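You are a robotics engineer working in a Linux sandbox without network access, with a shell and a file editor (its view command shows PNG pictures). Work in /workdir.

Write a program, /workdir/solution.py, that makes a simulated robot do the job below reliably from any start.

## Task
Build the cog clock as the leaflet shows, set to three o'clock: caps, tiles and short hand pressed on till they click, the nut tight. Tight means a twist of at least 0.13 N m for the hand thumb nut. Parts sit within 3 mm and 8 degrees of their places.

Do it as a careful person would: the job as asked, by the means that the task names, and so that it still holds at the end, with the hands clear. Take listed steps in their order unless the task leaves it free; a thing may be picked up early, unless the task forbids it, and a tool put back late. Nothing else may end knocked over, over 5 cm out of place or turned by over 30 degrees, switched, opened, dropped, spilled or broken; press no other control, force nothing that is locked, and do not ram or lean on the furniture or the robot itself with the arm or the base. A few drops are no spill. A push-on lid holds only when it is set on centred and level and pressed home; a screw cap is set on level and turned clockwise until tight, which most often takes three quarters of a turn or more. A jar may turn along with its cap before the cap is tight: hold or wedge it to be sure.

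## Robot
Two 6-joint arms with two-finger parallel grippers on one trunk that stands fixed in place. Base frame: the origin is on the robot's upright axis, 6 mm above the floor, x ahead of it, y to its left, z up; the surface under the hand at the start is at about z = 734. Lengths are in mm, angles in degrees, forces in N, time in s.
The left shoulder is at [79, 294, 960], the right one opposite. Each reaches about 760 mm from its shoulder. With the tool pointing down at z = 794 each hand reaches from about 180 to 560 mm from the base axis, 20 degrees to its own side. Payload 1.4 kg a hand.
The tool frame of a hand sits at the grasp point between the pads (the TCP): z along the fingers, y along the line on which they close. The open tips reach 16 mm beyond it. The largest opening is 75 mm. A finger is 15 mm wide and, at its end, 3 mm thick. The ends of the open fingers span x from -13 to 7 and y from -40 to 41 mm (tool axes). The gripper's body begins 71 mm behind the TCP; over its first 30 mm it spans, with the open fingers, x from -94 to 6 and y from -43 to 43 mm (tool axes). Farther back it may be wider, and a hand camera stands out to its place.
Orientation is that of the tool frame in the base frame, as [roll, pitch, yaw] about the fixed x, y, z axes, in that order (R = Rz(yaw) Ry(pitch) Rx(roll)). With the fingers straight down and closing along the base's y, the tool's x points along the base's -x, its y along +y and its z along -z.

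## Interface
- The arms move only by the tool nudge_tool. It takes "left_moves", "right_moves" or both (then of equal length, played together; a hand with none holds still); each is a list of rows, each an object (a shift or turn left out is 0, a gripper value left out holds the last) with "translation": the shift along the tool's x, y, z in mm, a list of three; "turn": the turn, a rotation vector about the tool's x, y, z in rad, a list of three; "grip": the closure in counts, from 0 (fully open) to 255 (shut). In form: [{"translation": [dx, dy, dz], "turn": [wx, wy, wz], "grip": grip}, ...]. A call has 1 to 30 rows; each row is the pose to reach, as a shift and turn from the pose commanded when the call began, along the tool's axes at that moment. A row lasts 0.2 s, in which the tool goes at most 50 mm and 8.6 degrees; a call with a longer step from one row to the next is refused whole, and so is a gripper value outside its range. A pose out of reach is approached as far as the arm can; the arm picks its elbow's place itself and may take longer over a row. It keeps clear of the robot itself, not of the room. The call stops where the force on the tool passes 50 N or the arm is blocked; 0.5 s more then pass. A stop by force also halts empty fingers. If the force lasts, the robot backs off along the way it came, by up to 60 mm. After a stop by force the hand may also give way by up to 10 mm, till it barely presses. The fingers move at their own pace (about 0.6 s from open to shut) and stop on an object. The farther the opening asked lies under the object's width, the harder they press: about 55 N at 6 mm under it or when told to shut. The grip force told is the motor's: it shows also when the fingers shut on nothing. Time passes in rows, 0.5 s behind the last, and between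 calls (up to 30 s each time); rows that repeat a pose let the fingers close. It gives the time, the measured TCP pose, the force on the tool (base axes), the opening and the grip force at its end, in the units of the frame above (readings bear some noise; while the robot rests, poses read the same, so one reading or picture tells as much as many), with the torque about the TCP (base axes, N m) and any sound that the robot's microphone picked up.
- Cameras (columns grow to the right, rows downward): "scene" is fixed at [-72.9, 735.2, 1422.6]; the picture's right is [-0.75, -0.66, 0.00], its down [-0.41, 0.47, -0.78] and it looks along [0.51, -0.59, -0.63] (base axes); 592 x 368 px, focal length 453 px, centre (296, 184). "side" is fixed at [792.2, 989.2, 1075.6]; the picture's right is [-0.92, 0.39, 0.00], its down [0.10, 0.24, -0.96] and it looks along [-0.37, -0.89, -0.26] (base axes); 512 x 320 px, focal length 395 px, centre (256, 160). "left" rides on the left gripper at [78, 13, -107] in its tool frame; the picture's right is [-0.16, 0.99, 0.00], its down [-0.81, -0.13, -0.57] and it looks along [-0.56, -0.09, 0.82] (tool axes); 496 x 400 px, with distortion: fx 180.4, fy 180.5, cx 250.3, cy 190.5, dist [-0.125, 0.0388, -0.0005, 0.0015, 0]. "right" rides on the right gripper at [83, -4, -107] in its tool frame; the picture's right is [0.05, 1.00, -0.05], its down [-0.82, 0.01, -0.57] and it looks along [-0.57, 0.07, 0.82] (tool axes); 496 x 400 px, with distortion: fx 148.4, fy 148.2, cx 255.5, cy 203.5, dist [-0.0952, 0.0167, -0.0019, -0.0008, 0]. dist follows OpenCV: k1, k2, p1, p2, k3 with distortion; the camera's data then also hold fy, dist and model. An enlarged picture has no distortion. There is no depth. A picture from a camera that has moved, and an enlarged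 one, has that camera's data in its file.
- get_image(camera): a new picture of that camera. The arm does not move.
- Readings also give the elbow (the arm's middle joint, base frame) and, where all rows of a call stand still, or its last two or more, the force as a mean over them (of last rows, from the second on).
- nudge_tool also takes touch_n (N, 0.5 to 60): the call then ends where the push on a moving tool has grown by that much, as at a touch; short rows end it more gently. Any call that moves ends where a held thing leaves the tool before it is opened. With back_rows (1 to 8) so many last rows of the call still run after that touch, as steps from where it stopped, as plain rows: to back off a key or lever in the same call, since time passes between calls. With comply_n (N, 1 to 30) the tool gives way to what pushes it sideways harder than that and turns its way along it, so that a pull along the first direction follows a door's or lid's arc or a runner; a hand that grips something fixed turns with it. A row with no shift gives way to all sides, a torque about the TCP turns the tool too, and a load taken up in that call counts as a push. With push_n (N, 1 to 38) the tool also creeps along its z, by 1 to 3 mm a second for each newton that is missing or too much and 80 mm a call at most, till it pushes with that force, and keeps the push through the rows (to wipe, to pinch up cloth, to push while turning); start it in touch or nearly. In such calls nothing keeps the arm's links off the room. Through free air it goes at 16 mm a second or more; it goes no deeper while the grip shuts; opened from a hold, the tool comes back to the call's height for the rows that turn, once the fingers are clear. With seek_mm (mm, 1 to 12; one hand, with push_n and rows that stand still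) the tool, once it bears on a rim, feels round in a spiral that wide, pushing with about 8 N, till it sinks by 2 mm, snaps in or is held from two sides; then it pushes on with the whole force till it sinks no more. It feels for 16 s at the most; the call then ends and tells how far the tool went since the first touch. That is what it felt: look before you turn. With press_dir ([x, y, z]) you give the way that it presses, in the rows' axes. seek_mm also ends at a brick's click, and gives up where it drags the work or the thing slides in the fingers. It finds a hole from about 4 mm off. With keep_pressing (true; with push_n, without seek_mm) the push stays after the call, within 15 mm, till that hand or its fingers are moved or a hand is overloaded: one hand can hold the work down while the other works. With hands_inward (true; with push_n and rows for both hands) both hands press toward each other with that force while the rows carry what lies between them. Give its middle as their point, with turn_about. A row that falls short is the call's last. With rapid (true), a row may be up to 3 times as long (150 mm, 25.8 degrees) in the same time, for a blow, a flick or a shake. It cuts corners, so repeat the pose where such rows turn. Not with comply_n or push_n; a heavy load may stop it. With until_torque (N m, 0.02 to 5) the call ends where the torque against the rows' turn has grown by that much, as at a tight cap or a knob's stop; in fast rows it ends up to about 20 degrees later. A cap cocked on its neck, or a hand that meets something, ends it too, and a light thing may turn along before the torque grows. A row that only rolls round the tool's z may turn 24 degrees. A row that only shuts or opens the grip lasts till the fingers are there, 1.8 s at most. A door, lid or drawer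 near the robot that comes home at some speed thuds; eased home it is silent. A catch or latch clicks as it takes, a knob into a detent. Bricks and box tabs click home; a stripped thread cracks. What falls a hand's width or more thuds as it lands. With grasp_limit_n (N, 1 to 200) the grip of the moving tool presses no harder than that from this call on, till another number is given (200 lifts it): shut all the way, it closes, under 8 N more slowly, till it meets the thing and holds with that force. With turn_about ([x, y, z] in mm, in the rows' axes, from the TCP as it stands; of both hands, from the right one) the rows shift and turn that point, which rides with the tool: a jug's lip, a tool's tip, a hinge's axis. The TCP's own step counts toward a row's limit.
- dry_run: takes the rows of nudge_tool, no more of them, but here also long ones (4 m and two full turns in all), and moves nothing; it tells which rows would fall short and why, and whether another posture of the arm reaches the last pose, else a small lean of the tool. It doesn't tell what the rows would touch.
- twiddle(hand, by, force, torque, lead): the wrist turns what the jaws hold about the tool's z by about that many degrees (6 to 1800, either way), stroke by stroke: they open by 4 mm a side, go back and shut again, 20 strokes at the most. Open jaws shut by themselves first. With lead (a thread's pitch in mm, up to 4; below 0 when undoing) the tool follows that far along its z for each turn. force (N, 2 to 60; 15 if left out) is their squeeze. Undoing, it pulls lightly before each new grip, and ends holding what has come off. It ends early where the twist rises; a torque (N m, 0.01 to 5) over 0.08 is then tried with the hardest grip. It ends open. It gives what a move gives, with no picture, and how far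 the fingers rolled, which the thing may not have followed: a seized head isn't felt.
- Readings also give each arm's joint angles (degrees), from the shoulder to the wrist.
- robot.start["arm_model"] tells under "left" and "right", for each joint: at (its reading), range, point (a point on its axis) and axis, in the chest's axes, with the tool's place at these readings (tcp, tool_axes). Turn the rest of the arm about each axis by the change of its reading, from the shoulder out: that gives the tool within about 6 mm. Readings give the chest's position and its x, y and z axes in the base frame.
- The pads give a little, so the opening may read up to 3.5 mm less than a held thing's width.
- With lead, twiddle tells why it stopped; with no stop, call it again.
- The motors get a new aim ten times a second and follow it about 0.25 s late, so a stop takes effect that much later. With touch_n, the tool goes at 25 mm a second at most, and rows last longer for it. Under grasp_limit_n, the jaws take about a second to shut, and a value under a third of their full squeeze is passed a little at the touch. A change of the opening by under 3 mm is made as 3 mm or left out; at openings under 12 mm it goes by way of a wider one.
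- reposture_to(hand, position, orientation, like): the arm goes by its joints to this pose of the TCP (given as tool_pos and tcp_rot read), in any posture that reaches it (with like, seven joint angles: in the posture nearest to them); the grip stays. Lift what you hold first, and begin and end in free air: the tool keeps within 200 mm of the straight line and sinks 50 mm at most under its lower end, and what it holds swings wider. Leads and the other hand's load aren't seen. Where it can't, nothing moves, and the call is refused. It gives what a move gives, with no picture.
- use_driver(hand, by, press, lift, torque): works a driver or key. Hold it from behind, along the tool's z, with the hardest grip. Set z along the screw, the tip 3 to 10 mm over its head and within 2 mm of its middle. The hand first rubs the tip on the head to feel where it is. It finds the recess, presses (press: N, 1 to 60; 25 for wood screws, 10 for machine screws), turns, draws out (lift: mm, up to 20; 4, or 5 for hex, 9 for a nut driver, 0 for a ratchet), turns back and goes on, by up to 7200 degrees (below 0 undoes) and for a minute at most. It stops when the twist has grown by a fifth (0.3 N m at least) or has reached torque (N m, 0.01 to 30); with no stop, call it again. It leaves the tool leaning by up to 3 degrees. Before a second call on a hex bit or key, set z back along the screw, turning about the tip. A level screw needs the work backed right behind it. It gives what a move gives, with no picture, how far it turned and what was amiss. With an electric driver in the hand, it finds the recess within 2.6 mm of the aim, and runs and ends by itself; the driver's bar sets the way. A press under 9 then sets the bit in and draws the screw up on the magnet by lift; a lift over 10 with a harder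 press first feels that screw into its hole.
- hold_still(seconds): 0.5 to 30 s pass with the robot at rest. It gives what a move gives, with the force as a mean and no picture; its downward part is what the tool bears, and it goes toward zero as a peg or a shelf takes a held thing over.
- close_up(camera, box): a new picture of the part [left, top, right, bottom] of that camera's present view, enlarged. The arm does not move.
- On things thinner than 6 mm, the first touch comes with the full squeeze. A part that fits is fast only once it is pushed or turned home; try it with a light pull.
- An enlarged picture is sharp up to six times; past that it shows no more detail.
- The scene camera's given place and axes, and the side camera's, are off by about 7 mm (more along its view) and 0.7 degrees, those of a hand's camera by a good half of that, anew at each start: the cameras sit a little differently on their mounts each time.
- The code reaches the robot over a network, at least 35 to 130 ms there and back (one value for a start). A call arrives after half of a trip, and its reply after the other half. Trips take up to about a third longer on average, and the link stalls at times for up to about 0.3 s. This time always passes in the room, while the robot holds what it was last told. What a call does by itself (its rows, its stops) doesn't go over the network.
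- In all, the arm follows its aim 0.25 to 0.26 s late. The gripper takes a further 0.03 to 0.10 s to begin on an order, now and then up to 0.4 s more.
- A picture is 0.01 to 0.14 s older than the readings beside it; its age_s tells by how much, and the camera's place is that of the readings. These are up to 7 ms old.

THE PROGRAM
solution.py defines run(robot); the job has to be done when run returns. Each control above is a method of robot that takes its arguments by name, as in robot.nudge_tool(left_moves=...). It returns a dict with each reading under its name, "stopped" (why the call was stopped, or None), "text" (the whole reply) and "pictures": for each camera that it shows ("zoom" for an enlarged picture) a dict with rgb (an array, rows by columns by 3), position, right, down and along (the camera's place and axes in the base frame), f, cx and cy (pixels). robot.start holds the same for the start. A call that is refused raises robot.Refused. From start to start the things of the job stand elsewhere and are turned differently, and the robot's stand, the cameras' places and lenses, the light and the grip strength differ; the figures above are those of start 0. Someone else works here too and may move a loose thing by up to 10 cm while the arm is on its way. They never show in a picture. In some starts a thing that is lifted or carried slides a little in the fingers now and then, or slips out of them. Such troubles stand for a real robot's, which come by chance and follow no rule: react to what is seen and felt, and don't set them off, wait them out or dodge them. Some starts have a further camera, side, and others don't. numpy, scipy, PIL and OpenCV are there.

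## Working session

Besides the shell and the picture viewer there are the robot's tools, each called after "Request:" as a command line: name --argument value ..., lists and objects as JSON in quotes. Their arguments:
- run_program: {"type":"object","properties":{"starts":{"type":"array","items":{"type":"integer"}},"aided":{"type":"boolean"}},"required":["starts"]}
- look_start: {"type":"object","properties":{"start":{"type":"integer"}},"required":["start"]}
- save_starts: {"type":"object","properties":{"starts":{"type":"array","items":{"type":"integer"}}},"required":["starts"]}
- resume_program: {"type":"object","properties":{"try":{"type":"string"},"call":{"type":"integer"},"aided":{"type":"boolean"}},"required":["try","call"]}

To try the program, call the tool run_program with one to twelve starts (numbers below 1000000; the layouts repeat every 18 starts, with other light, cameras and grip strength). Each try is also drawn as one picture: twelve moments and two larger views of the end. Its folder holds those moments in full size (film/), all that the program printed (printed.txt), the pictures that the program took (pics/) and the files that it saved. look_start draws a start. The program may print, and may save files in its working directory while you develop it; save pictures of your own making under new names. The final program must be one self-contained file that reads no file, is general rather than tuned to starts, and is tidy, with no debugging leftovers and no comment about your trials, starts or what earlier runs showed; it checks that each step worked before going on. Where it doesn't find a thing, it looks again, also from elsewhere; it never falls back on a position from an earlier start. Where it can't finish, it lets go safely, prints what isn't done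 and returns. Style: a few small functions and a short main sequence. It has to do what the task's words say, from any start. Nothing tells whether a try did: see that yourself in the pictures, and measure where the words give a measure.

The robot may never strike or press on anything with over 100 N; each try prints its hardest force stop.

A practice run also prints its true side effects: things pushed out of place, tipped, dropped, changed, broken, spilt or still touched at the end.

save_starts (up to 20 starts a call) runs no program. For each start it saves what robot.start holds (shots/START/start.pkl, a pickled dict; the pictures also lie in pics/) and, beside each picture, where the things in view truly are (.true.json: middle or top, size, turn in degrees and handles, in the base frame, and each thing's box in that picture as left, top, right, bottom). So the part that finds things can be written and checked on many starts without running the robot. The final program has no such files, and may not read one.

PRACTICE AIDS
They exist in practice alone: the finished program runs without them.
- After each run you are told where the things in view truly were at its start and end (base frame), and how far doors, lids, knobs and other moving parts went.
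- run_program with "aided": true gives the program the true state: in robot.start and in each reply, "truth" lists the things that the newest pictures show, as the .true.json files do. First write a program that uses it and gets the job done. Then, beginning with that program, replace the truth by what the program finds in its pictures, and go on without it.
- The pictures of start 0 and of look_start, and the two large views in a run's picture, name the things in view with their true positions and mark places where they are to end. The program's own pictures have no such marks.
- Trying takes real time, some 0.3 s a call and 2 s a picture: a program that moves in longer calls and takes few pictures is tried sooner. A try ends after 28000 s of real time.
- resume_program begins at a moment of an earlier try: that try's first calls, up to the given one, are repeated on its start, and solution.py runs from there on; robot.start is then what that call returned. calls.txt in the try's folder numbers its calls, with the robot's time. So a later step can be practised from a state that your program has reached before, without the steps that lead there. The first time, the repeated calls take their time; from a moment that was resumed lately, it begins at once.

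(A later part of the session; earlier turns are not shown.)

```bash
cd /workdir && cat src/i_calibrate.py src/j_find.py src/k_plan.py
```

```text
# ---------------------------------------------------------------- finding the panel and the arms' errors

def sight_panel(view, guess, turns):
    """The panel at its nominal size, fitted to a picture from a rough guess, or None."""
    for span in (50, 12):
        guess = fit_rim(view, guess, 114, span)
    quality, pose = match(view, NOMINAL_PANEL, [guess @ turn(by * Z) for by in turns], 6, grain=1.5)
    return pose if quality > .35 else None


def darkest_disc(view, height):
    places = np.dstack([*np.mgrid[150:800:5, -400:500:5], np.full((130, 180), height)])
    pixels = view.project(places)
    seen, light = np.float32(sample(view.clear, pixels)), np.log(sample(view.smooth, pixels).mean(2) + 30)
    radius = norm(np.dstack(np.mgrid[-170:171:5, -170:171:5]))
    inside, around = (cv2.filter2D(seen * light, -1, zone) / (cv2.filter2D(seen, -1, zone) + 1)
                      for zone in np.float32([radius < 105, abs(radius - 150) < 15]))
    return places.reshape(-1, 3)[(seen * (places[..., 0] > 330) * (around - inside)).argmax()]


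def find_panel(arm):
    """Looks for a dark disc from one place after another."""
    for spot in np.array([(400, 100), (380, 260), (340, -30), (450, 180)]):
        arm.travel(at((*spot, 970), tool_attitude(arm.linkage.heading(spot), 15)))
        centre = darkest_disc(arm.look(apply(arm.pose, (0, 0, 200)), 300), 777)
        pose = sight_panel(arm.look(centre, 190), at(centre, turn(-90 * Z)), range(-30, 31, 2))
        if pose is not None:
            return level(pose)
    raise Setback("the clock panel is nowhere to be seen")


def spread(arm, poses, count):
    """Some of the poses, as unlike each other in their joint angles as can be."""
    angles = arm.linkage.solve(poses)[0] * [3, 1, 1, 1, 2, .5]
    chosen = [0]
    while len(chosen) < count:
        chosen.append(norm(angles[:, None] - angles[chosen]).min(1).argmax())
    return poses[sorted(chosen, key=lambda index: angles[index, 5])]


def find_fingers(arm):
    """Sets the camera's place on the hand by where it sees the fingertips."""
    view = arm.look(apply(arm.pose, 2 * Z), 48)
    view.pose, view.clear[3:-3, 3:-3] = arm.bracket, 1
    guesses = [shift(depth * arm.bracket[:3, 2]) for depth in range(-12, 13, 3)]
    quality, pose = match(view, fingers_shape(arm.jaws), guesses, 12, doubt=(.3, .3, 6), grain=.5)
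    return quality, inverse(pose) @ arm.bracket


def gather_sightings(arm, bench):
    """Pairs of joint readings and the camera's pose over the panel; the best view of the fingers sets the mount."""
    sightings, mounts = [], []
    poses = np.concatenate([arm.viewpoints(bench.panel[:3, 3], distance)[:50] for distance in (250, 350)])
    for pose in spread(arm, poses, 8):
        arm.travel(pose, jaws=55)
        view = arm.look(bench.panel[:3, 3], 175)
        panel = sight_panel(view, bench.panel, range(-14, 15, 2))
        if len(mounts) < 3:
            mounts.append(find_fingers(arm))
        if panel is not None:
            sightings.append((arm.linkage.angles(view.pose @ inverse(arm.mount)), inverse(panel) @ view.pose))
    if len(sightings) < 4:
        raise Setback(f"the {arm.side} camera does not make out the panel")
    arm.mount = max(mounts, key=lambda hit: hit[0])[1]
    return sightings


def calibrate(arms, bench):
    """Finds the joints' offsets, the cameras' mounts and the panel's pose and size that explain all sightings."""
    bench.set_out(find_panel(arms[0]), 1.)
    sightings = [gather_sightings(arm, bench) for arm in arms]

    def unpack(x):
        panel = shift(x[:3]) @ bench.panel @ turn(x[3] * Z)
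        return panel, .96 + x[4], [(own[:6], turn(own[6:]) @ arm.mount) for arm, own in zip(arms, x[5:].reshape(2, 9))]

    def misfit(x):
        panel, scale, errors = unpack(x)
        rows = [x / np.r_[50, 50, 50, 20, .04, np.tile([1, 1, 1, 3, 3, 3, .4, .4, .4], 2)]]
        for arm, (offsets, mount), pairs in zip(arms, errors, sightings):
            for angles, camera in pairs:
                seen = panel @ at(camera[:3, 3] * scale, camera) @ inverse(mount)
                error = inverse(arm.linkage.forward(angles + offsets)) @ seen
                rows += [error[:3, 3] / .8, turn_of(error) / .25]
        return np.concatenate(rows)

    panel, scale, errors = unpack(least_squares(misfit, np.zeros(23), loss="soft_l1", x_scale="jac").x)
    bench.set_out(panel, scale)
    for arm, (offsets, mount) in zip(arms, errors):
        arm.offsets, arm.mount = offsets, mount


# ---------------------------------------------------------------- finding the parts

SURE = .32  # the least merit of a match that is believed; less will do for cogs and caps, which little else mimics


def attitudes(part, thorough):
    """Ways in which the part may lie, grouped by slant; a cog's or a hand's turn about its own axis is found later."""
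    upright = [SPINS[::9] if part.kind == "tile" else SPINS[:1]]
    if not thorough:
        return upright
    if part.hub:
        return upright + [SPINS[::20] @ turn(by * X) for by in (11, 24)]
    if part.kind == "tile":
        return upright + [SPINS[::9] @ turn(180 * X)] + [
            np.vstack([SPINS[::6] @ turn(by * axis) for axis in (X, Y, -X, -Y)]) for by in (18, 33, 48, 90)]
    return upright + [SPINS[::9] @ turn(by * X) for by in (30, 60, 90, 135, 180)[:3 if part.kind == "nut" else 5]]


def rate(view, part, quality, pose):
    """A match, marked down for a wrong colour, a slant, or a nut without its hole: (merit, pose, part)."""
    off_colour = max(abs(view.warmth(apply(pose, part.middle)) - part.warmth) - .3, 0)
    if part.kind == "nut" and tilt(pose) < 35:
        quality -= np.clip(.33 - view.quality(part.shape.turned_part(4), pose), 0, .15)
    return quality - .6 * off_colour - .07 * (tilt(pose) > 6), pose, part


def recognise(view, part, spot, thorough):
    hits = []
    for group in attitudes(part, thorough):
        guesses = [at(spot, attitude) @ shift(-part.middle) for attitude in group]
        if part.hub:
            hubs = [match(view, part.hub, [guess], 30, (1, 1, 6), tries=1 if thorough else 2)[1] for guess in guesses]
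            guesses = [view.spin(part.shape, hub) for hub in hubs]
        doubt, tries = ((8, 8, 10), 4) if thorough else ((.7, 8, 10), 1 if part.hub else 3)
        hits.append(rate(view, part, *match(view, part.shape, guesses, 2 if part.hub else 22, doubt, .7, tries)))
    return max(hits, key=lambda hit: hit[0])


def identify(view, bench, spot, thorough, expected=()):
    """Takes note of the loose part that lies at a point, unless a better match for it is known elsewhere."""
    loose = sorted((part for part in bench.parts[::-1] if not part.done), key=lambda part: -part.trust)
    loose = {part.name.split(" at ")[0]: part for part in loose}.values()
    eye = view.pose[:3, 3]
    taken = [apply(part.pose, part.middle) - eye for part in bench.parts if part.pose is not None]

    def free(hit):
        ray = unit(apply(hit[1], hit[2].middle) - eye)
        return all(norm(np.cross(ray, place)) > 11 for place in taken)

    def best_of(hits):
        return max(filter(free, hits), default=(0, None, None),
                   key=lambda hit: hit[0] + .12 * bool(hit[2].hub) + .05 * (hit[2].pose is None))

    hits = [*expected] + [recognise(view, part, spot, False) for part in loose]
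    merit, _, likeliest = best_of(hits)
    hits += [recognise(view, part, spot, True) for part in loose
             if merit < .5 and (thorough and part.pose is None or part is likeliest and merit > .2)]
    merit, pose, part = best_of(hits)
    if part and merit > max(part.trust, SURE - .05 * (thorough and part.kind in ("cog", "cap"))):
        part.pose, part.trust = pose, merit


def busy_spots(view, centre, radius):
    """Pixels where edges of many directions meet, unlike wood grain and straight borders; the nearest first."""
    steps = np.arange(-radius, radius)
    places = centre + steps[:, None, None] * X + steps[:, None] * Y
    pixels = view.project(places)
    colour = cv2.GaussianBlur(np.log(sample(view.image, pixels) + 20), (0, 0), 1)
    slopes = np.gradient(colour, axis=0) + 1j * np.gradient(colour, axis=1)
    doubled = (slopes ** 2).sum(2) * cv2.erode(sample(view.clear, pixels), np.ones((9, 9)))
    doubled = np.dstack([doubled.real, doubled.imag]) / (abs(doubled)[..., None] + .1 ** 2)
    business = cv2.GaussianBlur(norm(doubled), (0, 0), 7) - norm(cv2.GaussianBlur(doubled, (0, 0), 7))
    peaks = (business == cv2.dilate(business, np.ones((31, 31)))) & (business > .05) & (norm(places - centre) < radius)
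    return pixels[peaks][np.argsort(norm(places[peaks] - centre))]


def find_mat(views, bench):
    """Sets the mat's edges by the lighter border that runs along them."""
    for side, axis in np.ndindex(2, 2):
        outward = np.arange(*((280, 440), (122, 200))[axis])
        local = ((2 * side - 1) * outward[:, None] * (X, Y)[axis]
                 + np.linspace(-1, 1, 70)[:, None, None] * (130 * Y, 330 * X)[axis])
        points, rise = apply(bench.mat_pose, local), np.zeros(len(outward) - 4)
        for view in views:
            pixels = view.project(points)
            light = np.log(sample(view.smooth, pixels).mean(2) + 10)
            seen = sample(view.clear, pixels).all(1) & (norm(points - view.pose[:3, 3]) < 450).all(1)
            rise += np.clip(light[seen, 4:] - light[seen, :-4], -.15, .15).sum(0)
        first = (rise >= rise.max() / 2).argmax()
        bench.mat[side, axis] = (2 * side - 1) * (outward[first + rise[first:first + 7].argmax()] + 2 + MAT_BORDER)


def scan(arms, centre, wanted, effort):
    """Looks down on a stretch of the bench for the wanted parts; with more effort, from a less usual side."""
    arm = min(arms, key=lambda arm: norm(centre - arm.linkage.points[0]))
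    bench, poses = arm.bench, arm.viewpoints(centre, 290)
    if len(poses) == 0:
        return []
    arm.travel(poses[min(25 * (effort // 2), len(poses) - 1)], jaws=0)
    wide = arm.look(centre, 200)
    for pixel in busy_spots(wide, centre + 5 * Z, 160):
        spot, above = (wide.on_level(pixel, pose[2, 3] + 5) for pose in (bench.mat_pose, bench.panel))
        on_panel = norm(above - bench.panel[:3, 3]) < PANEL_RADIUS
        spot, (x, y) = above if on_panel else spot, abs(bench.local(spot))
        known = [wide.project(apply(part.pose, part.points)) for part in bench.parts
                 if part.pose is not None and not part.done]
        if all(part.pose is not None for part in wanted):
            break
        if on_panel and (effort == 0 or wanted[0].last_seen is None):
            continue
        if x < 520 and y < 230 + 20 * effort and all(norm(pixels - pixel).min() > 7 for pixels in known):
            identify(arm.look(spot, 75), bench, spot, effort > 0)
    return [wide]


def stretches(bench):
    """The middles of stretches that cover the bench, in a line from its right to its left."""
    return apply(bench.mat_pose, [(x, y * (-1) ** column * (1 if x else 1.4), 0)
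                                  for column, x in enumerate((330, 170, 0, -170, -330)) for y in (-115, 115)])


def survey(arms, bench):
    """Looks over the whole bench, taking no loose part's place for granted."""
    for part in bench.parts:
        if not part.done:
            part.pose, part.trust = None, 0
    find_mat([view for centre in stretches(bench) for view in scan(arms, centre, bench.parts, 0)], bench)


def search(arms, part):
    """Looks for a part where it was last seen, and then everywhere."""
    bench, centres = arms[0].bench, list(stretches(arms[0].bench))
    if part.last_seen is not None:
        near = np.r_[part.last_seen[:2], bench.mat_pose[2, 3]]
        centres = sorted([near] + centres, key=lambda centre: norm(centre - near))
    for _ in range(2):
        for effort, centre in itertools.product((1, 2), centres):
            scan(arms, centre, [part], effort)
            if part.pose is not None:
                return
        survey(arms, bench)
    if part.pose is None:
        raise Failure(f"the {part.name} is nowhere to be seen")


# ---------------------------------------------------------------- choosing grips

def tumbled(part):
    return part.pose is not None and tilt(part.pose) > 55


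def grips(part, any_way=False):
    """Poses of the tool in the part's frame, by heading and form, with the fingertips just above its foot."""
    def grip(heading, lean, x):
        if any_way:
            return shift(part.middle) @ tool_attitude(heading, lean) @ shift(-x, 0, 1 - FINGERTIP)
        rise = part.collar + max(np.subtract((5, -8), x) * np.sin(np.radians(lean)))
        rise += 1.5 * (part.kind == "hand" and closes_poorly(part, tool_attitude(heading)))
        return shift(rise * Z) @ tool_attitude(heading, lean) @ shift(-x, 0, -FINGERTIP)

    if any_way:
        forms = [(lean, -1) for lean in range(-180, 180, 5)]
    else:
        forms = [(lean, min(lean / 8 - 1, 4)) for lean in range(-40, 61, 5)] + [(lean, -6) for lean in (-15, -5, 5)]
    return np.array([[grip(heading, *form) for form in forms] for heading in part.headings])


def closes_poorly(part, grip):
    """Whether the jaws close along a hand's blade, or along the panel's rim, where they let it tip under a tile."""
    return abs(grip[..., :3, 1] @ part.poor_closing) > .6


def width(part, grip):
    return part.sides[abs(grip[..., :2, 1]).argmax(-1)]


def strain(arm, tools):
    """How awkward each pose of the tool is for the arm; infinite where it cannot be had."""
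    angles, margin = arm.linkage.solve(tools.reshape(-1, 4, 4))
    lean = angle(-tools[..., 2, :3].reshape(-1, 3), np.array([.14, 0, 1]))
    cost = (lean / 20) ** 2 + (np.maximum(55 - angles[:, 2], 0) / 16) ** 2 + (angles[:, 5] / 120) ** 2
    return np.where((margin > 2) & (lean < 50), cost + 4 / np.maximum(margin, 1), np.inf).reshape(tools.shape[:-2])


def trouble(arm, part, pose, holds):
    """The strain of each grip with the part at this pose, and the lack of room for it."""
    tools, widths, bench = pose @ holds, width(part, holds), arm.bench
    cost = strain(arm, tools) + 1.3 * closes_poorly(part, holds)
    for margin, most in ((-3, 6), (1.5, np.inf), (6, 1)):
        relief = bench.relief(margin, part)
        for size in np.unique(widths):
            some = (widths == size) & (cost < np.inf)
            lack = np.maximum(-bench.headroom(relief, hand_points(size + PLAY, arm.mount), tools[some]), 0)
            cost[some] += np.minimum((lack / 3) ** 2, most)
    return cost


def seating_trouble(arm, part, holds):
    cost = 2 * trouble(arm, part, arm.bench.panel @ part.seat, holds)
    return cost.min(0) if part.round else cost


def resting_lean(holds):
    """The tool's lean for setting the part down, upright or else on its side, and how unwelcome that is."""
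    lean = np.degrees(np.arctan2(-holds[..., 2, 0], -holds[..., 2, 2]))
    on_side = abs(lean - 7) > 78
    lean = lean - 90 * np.sign(lean) * on_side
    return np.clip(lean, -33, 47), ((lean - np.clip(lean, -33, 47)) / 12) ** 2 + 14 * on_side


def choose_grip(arms, part, detour):
    """The best arm and grip for the part, and whether it can go to its seat without being set down on the way."""
    holds, plans = grips(part, tumbled(part)), []
    seatings = [np.array(99.) if tumbled(part) else seating_trouble(arm, part, holds) for arm in arms]
    by_stages = min(seating.min() for seating in seatings) + detour + resting_lean(holds)[1]
    points = apply(part.pose, part.points)
    resting = shift(np.clip((arms[0].bench.ground(points) - points[:, 2]).max(), 0, 6) * Z) @ part.pose
    off_centre = np.maximum(((holds[..., :3, 3] - part.middle) * holds[..., :3, 0]).sum(-1) - 1, 0)
    for arm, seating in zip(arms, seatings):
        direct = (seating < by_stages) & (not tumbled(part))
        costs = trouble(arm, part, resting, holds) + np.where(direct, seating, by_stages) + (off_centre / 5) ** 2
        for missed in part.missed:
            costs += 8 * np.exp(4 * (((resting @ holds) * missed)[..., :3, :3].sum((-1, -2)) - 3))
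        plans.append((costs.min(), arm, holds.reshape(-1, 4, 4)[costs.argmin()], direct.flat[costs.argmin()]))
    cost, *plan = min(plans, key=lambda plan: plan[0])
    if cost == np.inf:
        part.lose(part.pose)
        raise Setback(f"the {part.name} is out of reach")
    return plan


def choose_seat(arm):
    """The held part's pose on the panel; a round one is turned as suits the arm."""
    part, spins = arm.part, SPINS[::3] if arm.part.round else SPINS[:1]
    costs = trouble(arm, part, arm.bench.panel @ part.seat, spins @ inverse(arm.hold))
    return part.seat @ spins[costs.argmin()], costs.min()


def choose_rest(arms, arm):
    """A pose of the tool that sets the held part on the mat where it is easily taken again for its seat."""
    part, bench, holds = arm.part, arm.bench, grips(arm.part)
    carried = apply(arm.hold, part.points[::2])
    points = np.vstack([hand_points(arm.opening + PLAY, arm.mount), carried])
    attitude = tool_attitude(0, resting_lean(inverse(arm.hold))[0])
    above = shift(*-apply(attitude @ arm.hold, part.middle)[:2], -apply(attitude, points)[:, 2].min()) @ attitude
    spots = apply(bench.mat_pose, [(x, y, 0) for x in range(-320, 321, 20) for y in range(-140, 141, 20)])
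    spots = spots[(bench.inset(spots) > 30) & (norm(spots - bench.panel[:3, 3]) > PANEL_RADIUS + 40)]
    places = (np.array([shift(spot) for spot in spots])[:, None] @ SPINS[::10]).reshape(-1, 4, 4)
    onward = []
    for taker in arms:
        seating = np.broadcast_to(seating_trouble(taker, part, holds), holds.shape[:2]).ravel()
        best = seating.argsort(kind="stable")[:24:3] if part.round else seating.argsort()[:6]
        tools = (places @ level(above @ arm.hold))[:, None] @ holds.reshape(-1, 4, 4)[best]
        onward.append((strain(taker, tools) + seating[best]).min(1))
    costs = strain(arm, places @ above) + np.min(onward, 0)
    best = costs.argsort()[:800]
    tools, costs = places[best] @ above, costs[best]
    for margin, weight in ((8, 10), (20, 2), (32, .4)):
        costs += weight * np.clip(-bench.headroom(bench.relief(margin, part), points, tools) - .5, 0, 2)
    return tools[costs.argmin()]


def choose_prop(arm, tool):
    """A pose in which the other hand bears on the panel over a foot, well clear of this one; None if there is none."""
    other, bench = arm.partner, arm.bench
    points, busy = hand_points(0, other.mount), KDTree(apply(tool, hand_points(arm.opening + PLAY, arm.mount)))
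    feet = apply(bench.panel, [on_dial(hour + 1.5, 104 * bench.scale)[:3, 3] for hour in range(0, 12, 3)])
    on_its_side = sorted(feet, key=lambda foot: -foot[1] * other.linkage.points[0, 1])[:2]
    foot = max(on_its_side, key=lambda foot: norm(foot - tool[:3, 3]))
    poses = np.array([shift(foot) @ tool_attitude(other.linkage.heading(foot) + swerve, lean) @ turn(roll * Z)
                      @ shift(-FINGERTIP * Z)
                      for swerve in range(-40, 41, 20) for lean in range(10, 60, 6) for roll in range(-90, 91, 30)])
    lack = -bench.headroom(bench.relief(3), points, poses)
    poses[:, 2, 3] += lack
    gaps = np.array([busy.query(apply(pose, points[::20]))[0].min() for pose in poses])
    costs = strain(other, poses) + (160 / (gaps + 1)) ** 2 + (lack / 4) ** 2
    return poses[costs.argmin()] if costs.min() < 25 and norm(foot - tool[:3, 3]) > 120 else None
```

```bash
cd /workdir && cat src/l_handle.py
```

```text
# ---------------------------------------------------------------- taking parts and setting them down

def squared(part, hold):
    """The part's pose in the hand once the pads have centred it and turned it flush."""
    across = hold[1, :3] * [1, 1, 0]
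    if part.kind == "tile":
        across = across * (abs(across) == abs(across).max())
    attitude = swing(hold[:3, :3] @ unit(across), Y) @ hold
    return at(apply(hold, part.middle) * [1, 0, 1], attitude) @ shift(-part.middle)


def alike(part, pose, other):
    """The pose; a round part's is turned about its axis to come nearest to the other."""
    poses = pose @ (SPINS if part.round else SPINS[:1])
    return poses[(poses * other)[:, :3, :3].sum((1, 2)).argmax()]


def check_grasp(arm):
    if arm.part and arm.opening < 1:
        part, arm.part = arm.part, None
        part.lose(arm.pose @ arm.hold)
        raise Setback(f"the {part.name} is not in the fingers")


def find_slipped(view, part, tool, hold):
    """The best match for a part that has tipped or slid in the fingers, marked down by how far: (merit, pose)."""
    pads = (FINGERTIP - 3) * Z
    guesses = [tool @ shift(pads) @ turn(tip * Y) @ shift(-pads) @ hold for tip in range(-42, 43, 7)]
    guesses += [view.spin(part.shape, view.slide(part.hub, guess, 6, .5)[0][1]) for guess in guesses if part.hub]
    quality, pose = match(view, part.shape, guesses, 5, (4, 4, 2), grain=.5, tries=5)
    change = inverse(tool @ hold) @ pose
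    return (quality > .33) * (quality - .06 - .03 * norm(change[:3, 3]) - .003 * tilt(change)), pose


def sight_held(arm, reaches=(2,)):
    """Measures how the part sits in the fingers, unless it is hidden, and returns the picture."""
    check_grasp(arm)
    part, hits = arm.part, [(0, None)]
    view = arm.look(apply(arm.pose @ arm.hold, part.middle), part.radius + 16)
    tool = view.pose @ inverse(arm.mount)
    shape, in_sight = arm.bench.unhidden(view, part.shape, tool @ arm.hold)
    guesses = [tool @ arm.hold @ turn(by * Z) for by in (range(-15, 16, 5) if part.kind == "hand" else [0])]
    for reach in reaches if in_sight > .5 else []:
        quality, pose = match(view, shape, guesses, reach, (1, 2, .3), grain=.35, tries=3)
        hits.append((quality - .03 * (reach - 2), pose))
    if in_sight > .8 and all(quality < .42 for quality, _ in hits):
        hits.append(find_slipped(view, part, tool, arm.hold))
    quality, pose = max(hits, key=lambda hit: hit[0])
    on_pin = norm((tool @ arm.hold - arm.bench.panel @ part.seat)[:3, 3]) < part.pin
    if quality > (.25 if on_pin else .13):
        arm.hold = inverse(tool) @ pose
    elif in_sight > .8 and not on_pin:
        raise Setback(f"the {part.name} does not sit right in the fingers")
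    return view


def approach(arms, part, detour):
    """Brings a hand over the part and makes sure of it from close by: (arm, tool pose, whether it suits the seat)."""
    for attempt in range(4):
        just_seen = part.pose is None and attempt > 1
        if part.pose is None:
            search(arms, part)
        arm, grip, direct = choose_grip(arms, part, detour)
        before = part.pose
        arm.travel(shift(24 * Z) @ before @ grip, jaws=width(part, grip) + PLAY)
        part.lose(before)
        view = arm.look(part.last_seen, part.radius + 25)
        expected = rate(view, part, *match(view, part.shape, [before], 18, (2, 4, 8)))
        identify(view, arm.bench, part.last_seen, True, [expected])
        if part.pose is None and just_seen:
            part.pose = before
        if part.pose is not None:
            change = inverse(before) @ alike(part, part.pose, before)
            if norm(change[:3, 3]) < 20 and norm(turn_of(change)) < 10:
                return arm, before @ change @ grip, direct
    raise Setback(f"the {part.name} is hard to make out")


def lifting(arm):
    """The way up for a part just taken; one that lies close to the panel is first drawn away from it."""
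    out = arm.bench.way_out(apply(arm.pose @ arm.hold, arm.part.points))
    if not out.any():
        return paced([arm.aim, shift(18 * Z) @ arm.aim], 10)
    return paced([shift(step) @ arm.aim for step in (0 * Z, 5 * Z, out + 7 * Z, out + 18 * Z)], 5)


def pick(arm, part, goal):
    """Shuts the fingers gently on the part, and hard only once they have found its width."""
    arm.play(paced([arm.aim, shift(14 * Z) @ goal], 8) + paced([shift(14 * Z) @ goal, shift(-Z) @ goal], 5))
    arm.creep(goal)
    arm.grip(0, grasp_limit_n=12)
    arm.hold = squared(part, inverse(arm.pose) @ part.pose)
    part.lose(part.pose)
    if not -4 < arm.opening - width(part, inverse(arm.hold)) < 2.5:
        part.missed.append(goal)
        let_go(arm, width(part, inverse(arm.hold)))
        raise Setback(f"the fingers have missed the {part.name}")
    arm.part = part
    arm.play([arm.aim] * 2 + lifting(arm), grasp_limit_n=200)
    sight_held(arm, (2, 5))


def let_go(arm, size=None):
    if arm.part:
        arm.part.lose(arm.pose @ arm.hold)
    arm.part = None
    arm.grip(min((size or arm.opening) + PLAY, WIDEST), grasp_limit_n=200)
    arm.glide(shift(22 * Z) @ arm.aim, 8)


def set_down(arms, arm):
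    """Puts the held part on the mat, from where it can be taken with a better grip or by the other hand."""
    part, goal = arm.part, choose_rest(arms, arm)
    arm.travel(shift(8 * Z) @ goal)
    arm.glide(shift(-3 * Z) @ goal, 3)
    check_grasp(arm)
    pose = arm.pose @ arm.hold
    let_go(arm)
    part.pose = level(pose) if tilt(pose) < 35 else None


# ---------------------------------------------------------------- putting parts on the panel

def match_panel(view, bench, pose):
    """The panel's pose, sought ever farther from the expected one, or None."""
    shape = bench.dial()
    hits = [match(view, shape, [pose @ turn(by * Z) for by in (-2, 0, 2)], 10, (1.5, 1.5, 4), tries=1)]
    if hits[0][0] < .38:
        steps = itertools.product(range(-10, 11, 5), range(-10, 11, 5), (-5, 0, 5))
        hits.append(match(view, shape, [shift(step) @ pose for step in steps], 4, (1.5, 1.5, 4), tries=6))
    if all(quality < .3 for quality, _ in hits):
        rough = pose
        for span in (40, 12):
            rough = fit_rim(view, rough, 114 * bench.scale, span)
        guesses = np.array([guess @ turn(by * Z) for guess in (pose, rough) for by in range(-14, 15, 2)])
        for by in (0, 30, -30, -60):
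            quality, found = match(view, shape, guesses @ turn(by * Z), 6, (2, 2, 5))
            hits.append((quality - (.12 if by else .08), found))
    merit, pose = max(hits, key=lambda hit: hit[0])
    return pose if merit > .2 and tilt(pose) < 6 else None


def follow_panel(arm):
    """Rises and looks round for a panel that has been moved."""
    bench, centre = arm.bench, arm.bench.panel[:3, 3]
    arm.glide(shift(60 * Z) @ arm.aim)
    for choice in (0, 0, 20, 40):
        for viewpoint in arm.viewpoints(centre, 330)[choice:choice + 1]:
            arm.travel(viewpoint)
            centre = darkest_disc(arm.look(centre, 350), centre[2])
            pose = match_panel(arm.look(centre, 170), bench, at(centre, bench.panel))
            if pose is not None:
                return bench.move_panel(pose)


def track_panel(arm, *closer):
    """The panel's pose as this hand sees it now; closer pictures sharpen it."""
    bench = arm.bench
    views = [arm.look(bench.panel[:3, 3], 150), *closer]
    for view in views if arm.part else []:
        view.cover(apply(arm.pose @ arm.hold, arm.part.points))
    pose = match_panel(views[0], bench, bench.panel)
    if pose is None:
        follow_panel(arm)
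        raise Setback("the panel was not to be seen at its place")
    pose = fit(views, bench.dial(), pose, (1, 1, 3), (4, 2))
    bench.move_panel(pose)
    return pose


def sight_seat(arm, seat):
    """Where the seat is, and where the held part is from there."""
    panel = track_panel(arm, sight_held(arm))
    place = alike(arm.part, panel @ seat, arm.pose @ arm.hold)
    return place, (inverse(place) @ arm.pose @ arm.hold)[:3, 3]


def hover(arm, seat, settle):
    """Brings the held part over its pin, and tells where the seat is and where the part is from there."""
    for _ in range(3):
        arm.travel(arm.bench.panel @ seat @ shift((arm.part.pin + 7) * Z) @ inverse(arm.hold), settle=settle)
        place, error = sight_seat(arm, seat)
        if norm(error[:2]) < 15:
            return place, error
    raise Setback(f"the {arm.part.name} does not come over its pin")


def thread_on(arm, seat):
    """Works the held part down its pin until it rests, and returns the tool's pose for the part fully home."""
    part, misses, beside = arm.part, 0, True
    rests_at = 5.5 if part.kind == "nut" else 3.6 if part.clicks else 2.5
    while misses < 8:
        if beside:
            (place, error), bias, arm.bench.clicked = hover(arm, seat, misses > 0), np.zeros(2), False
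        height = error[2] if error[2] < part.pin - 1.5 and not beside else part.pin
        aside = bias + polar(min(max(misses - 1, 0), 2.5), 2.4 * misses)[0]
        start, end = (place @ shift(*aside, z) @ inverse(arm.hold) for z in (height + 2, max(height - 7, -1)))
        arm.play(paced([arm.aim, start], 4) + arm.stirred(start, end))
        if part.clicks and arm.bench.clicked:
            return arm.pose
        place, error = sight_seat(arm, seat)
        if error[2] < rests_at and norm(error[:2]) < 3.5:
            return place @ inverse(arm.hold)
        beside = norm(error[:2]) > 5 or not arm.order_known
        if beside or error[2] > height - 2:
            bias = .5 * error[:2] if height < part.pin - 4 else np.clip(bias - .5 * error[:2], -3, 3)
            misses += 1
    raise Setback(f"the {part.name} does not go onto its pin")


def hold_down(arm, tool):
    """Sets the other hand on the panel, if it can get there, so that a press near the rim does not tip it."""
    other, prop = arm.partner, choose_prop(arm, tool)
    if prop is None:
        return
    other.parked = False
    with contextlib.suppress(Setback):
        other.cross(shift(16 * Z) @ prop, jaws=0)
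        other.glide(shift(-2 * Z) @ prop, 4)
        other.glide(other.loaded(shift(-2 * Z) @ prop, -12 * Z), 3)
    if not other.order_known:
        other.park()


def press(arm, home):
    """Pushes straight down, harder and harder, until it clicks; the orders follow the arm as its joints give."""
    for force in (12, 22, 29, 33, 36, 39, 42, 44, 44):
        if arm.bench.clicked or arm.reply["stopped"] or norm(arm.force) > 40:
            break
        goal = arm.loaded(home if force < 30 else arm.pose, -force * Z)
        arm.play([between(arm.aim, goal, share) for share in (.35, .7, 1)])
    arm.play([between(arm.aim, home, share) for share in (.35, .7, 1)])


def press_from_above(arms, part):
    """Presses on the part's top with the fingertips; they straddle the spindle where it stands in the way."""
    top, panel = apply(part.pose, 2 * part.middle), arms[0].bench.panel
    tools = np.array([shift(top) @ tool_attitude(heading, lean) @ shift(-min(lean / 2, 4), 0, -FINGERTIP)
                      for heading in range(0, 360, 10) for lean in range(0, 55, 5)])
    arm = min(arms, key=lambda arm: strain(arm, tools).min() - (top - panel[:3, 3]) @ unit(arm.linkage.points[0]) / 8)
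    tool = inverse(panel) @ tools[strain(arm, tools).argmin()]
    arm.travel(panel @ shift(max(part.pin - 4, 8) * Z) @ tool, jaws=12 if part.hub else 0, settle=True)
    home = track_panel(arm) @ tool
    if part.kind == "tile":
        hold_down(arm, home)
    arm.glide(shift(2 * Z) @ home, 4)
    arm.creep(shift(3 * Z) @ home)
    arm.glide(shift(-4 * Z) @ arm.aim, 2)
    press(arm, home)
    arm.glide(shift(25 * Z) @ home)
    confirm(arm, part, part.pose)


def sight_seated(arm, part, pose):
    """How well the part is seen at its seat, and its pose from there."""
    place = track_panel(arm) @ part.seat
    pose = at(place[:3, 3], level(pose))
    guesses = [pose @ turn(by * Z) @ turn(droop * Y) for by in (-12, -6, -3, 0, 3, 6, 12)
               for droop in ((0, 5, 10) if part.kind == "hand" else (0,))]
    view = arm.look(apply(pose, part.middle), part.radius + 20)
    shape, in_sight = arm.bench.unhidden(view, part.shape, pose)
    quality, pose = match(view, shape, guesses, 6, (2, 4, 2), grain=.5, tries=9) if in_sight > .7 else (0, pose)
    return quality, inverse(place) @ pose


def confirm(arm, part, pose):
    """Checks that the part sits squarely on its pin with the fingers off it, and notes how high."""
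    arm.partner.park()
    quality, error = sight_seated(arm, part, pose)
    if quality < .25 or norm(error[:2, 3]) > 3:
        for viewpoint in arm.viewpoints(pose[:3, 3], 260)[:1]:
            arm.travel(viewpoint)
            quality, error = sight_seated(arm, part, pose)
    askew = quality > .2 and not part.round and abs(turn_of(error)[2]) > 5 + 3 * arm.bench.clicked
    if askew or not arm.bench.clicked and (quality < .2 or norm(error[:2, 3]) > 4):
        part.lose(arm.bench.panel @ part.seat @ error)
        raise Setback(f"the {part.name} does not sit squarely on its pin")
    part.proud = error[2, 3]


def mount(arm, seat):
    part = arm.part
    home = thread_on(arm, seat)
    if part.kind == "tile" and closes_poorly(part, inverse(arm.hold)) and not arm.bench.clicked:
        hold_down(arm, home)
    if part.clicks:
        press(arm, home)
    pose = arm.pose @ arm.hold
    let_go(arm)
    confirm(arm, part, pose)
    part.pose, part.done = arm.bench.panel @ part.seat, True
    for _ in range(3):
        if part.clicks and not arm.bench.clicked:
            press_from_above([arm, arm.partner], part)
    if part.clicks and not arm.bench.clicked:
        print(f"No click was heard from the {part.name}.")


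def build_in(arms, part):
    """Fetches the part and puts it on its pin, starting afresh after each setback."""
    for attempt in range(12):
        try:
            for arm in arms:
                check_grasp(arm)
                if arm.part:
                    set_down(arms, arm)
            arm, goal, direct = approach(arms, part, 4 + 2 * attempt)
            pick(arm, part, goal)
            seat, cost = choose_seat(arm)
            if direct and cost < 8 + attempt:
                return mount(arm, seat)
        except Setback as setback:
            print(f"Trying again: {setback}.")
            if part.done:
                part.lose(part.pose)
    raise Setback(f"the {part.name} could not be put on")


# ---------------------------------------------------------------- the nut

PITCH = .7  # mm for each turn
TIGHT = .26  # N m over the arm's own friction: well past the 0.13 asked for, and short of turning the panel


def nut_grip(panel, nut, heading, lean, rise):
    """The tool's pose round the nut, with the fingertips so high over its seat."""
    centre = apply(panel @ nut.seat, (rise + (5 - lean / 12) * np.sin(np.radians(lean))) * Z)
    return at(centre, swing(Z, panel[:3, 2]) @ tool_attitude(heading, lean)) @ shift(-lean / 12, 0, -FINGERTIP)


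def choose_stroke(arms, nut):
    """The arm, lean and headings, in clockwise order, for the longest easy stroke about the spindle."""
    plans = []
    for arm, lean, half in itertools.product(arms, range(5, 40, 5), (32, 48, 64)):
        headings = arm.linkage.heading(nut.pose[:3, 3]) + np.arange(half, -half - 1, -8)
        tools = np.array([nut_grip(arm.bench.panel, nut, heading, lean, 5) for heading in headings])
        plans.append((strain(arm, tools).max() + 120 / half, arm, lean, headings))
    return min(plans, key=lambda plan: plan[0])[1:]


def ready_stroke(arm, nut, origin, headings, lean, rise):
    """Steers the open fingers round the nut, a little aside if the panel has wandered, and returns a stroke's poses."""
    for look in range(7):
        panel = track_panel(arm)
        stroke = np.array([nut_grip(panel, nut, heading, lean, rise) for heading in headings])
        across = stroke[0, :3, 1]
        stroke[:, :3, 3] += across * np.clip(.25 * (origin - panel)[:3, 3] @ across, -2, 2)
        error = norm(apply(arm.pose - stroke[0], FINGERTIP * Z))
        if error < 1.4 + .15 * look:
            return stroke
        if look == 0:
            arm.glide(stroke[0], 5)
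        elif error > 4:
            arm.play(paced([arm.aim, shift(14 * Z) @ arm.pose, shift(14 * Z) @ stroke[0], stroke[0]], 5))
        arm.creep(stroke[0])
    raise Setback("the fingers do not get round the nut")


def turn_nut(arm, stroke, twists):
    """Makes one stroke, bearing on the panel and in small steps once the twist rises; tells whether it came tight."""
    idle, rises, done, tight = min(np.median(twists), .15), [0], 1, False
    while done < len(stroke) and not (tight or arm.reply["stopped"]):
        count = 1 if done == 1 or max(twists[-4:]) > idle + .1 else 3
        arm.play([arm.loaded(pose, -15 * Z) for pose in stroke[done:done + count]])
        twists.append(arm.twist(arm.bench.panel[:3, 3]))
        rises.append(twists[-1] - idle)
        done, tight = min(done + count, len(stroke)), np.mean(rises[-2:]) > TIGHT
    arm.play([between(arm.aim, stroke[done - 1], .6)])
    arm.play([arm.aim, *stroke[done - 1::-1], stroke[0], stroke[0]], arm.opening + PLAY + 2)
    return tight or np.median(rises) > .65 * TIGHT


def screw_down(arms, nut):
    """Turns the nut, gripping it above the long hand's hub, until it has come tight in two strokes running."""
    arm, lean, headings = choose_stroke(arms, nut)
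    twists, outcomes, misses, arm.bench.clicked = [.08], [], 0, False
    arm.travel(nut_grip(arm.bench.panel, nut, headings[0], lean, 22), jaws=nut.sides[0] + PLAY)
    origin = track_panel(arm)
    while sum(outcomes[-2:]) < 2 and misses < 4 and (turns := len(outcomes) * np.ptp(headings) / 360) < 10:
        rise = 3 + .85 * np.clip(nut.proud + .3 - PITCH * turns, 0, 4) - .4 * misses
        stroke = ready_stroke(arm, nut, origin, headings, lean, rise)
        arm.grip(0)
        if arm.opening > nut.sides[0] / 2:
            outcomes.append(turn_nut(arm, stroke, twists))
        else:
            misses += 1
            arm.grip(nut.sides[0] + PLAY)
    let_go(arm)
    confirm(arm, nut, nut.pose)
    if sum(outcomes[-2:]) < 2 or nut.proud > 2.2:
        raise Setback("the nut is not yet down tight")


def tighten(arms, nut):
    for _ in range(5):
        try:
            if not nut.done:
                build_in(arms, nut)
            return screw_down(arms, nut)
        except Setback as setback:
            print(f"Trying again: {setback}.")
    raise Setback("the nut could not be screwed down")


# ---------------------------------------------------------------- the job

def withdraw(arms):
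    for arm in sorted(arms, key=lambda arm: arm.parked):
        for _ in range(3):
            try:
                check_grasp(arm)
                if arm.part:
                    set_down(arms, arm)
                arm.park()
            except (Setback, arm.robot.Refused) as setback:
                print(f"While withdrawing: {setback}.")


def run(robot):
    bench = Bench()
    left, right = arms = [Arm(robot, side, bench) for side in ("left", "right")]
    left.partner, right.partner = right, left
    try:
        calibrate(arms, bench)
        survey(arms, bench)
        for part in bench.parts:
            build_in(arms, part)
        tighten(arms, bench.parts[-1])
    except (Failure, robot.Refused) as failure:
        missing = [part.name for part in bench.parts if not part.done]
        print(f"Not done: {failure}. The nut is not tight; still to be put on: {', '.join(missing) or 'nothing'}.")
    withdraw(arms)
```

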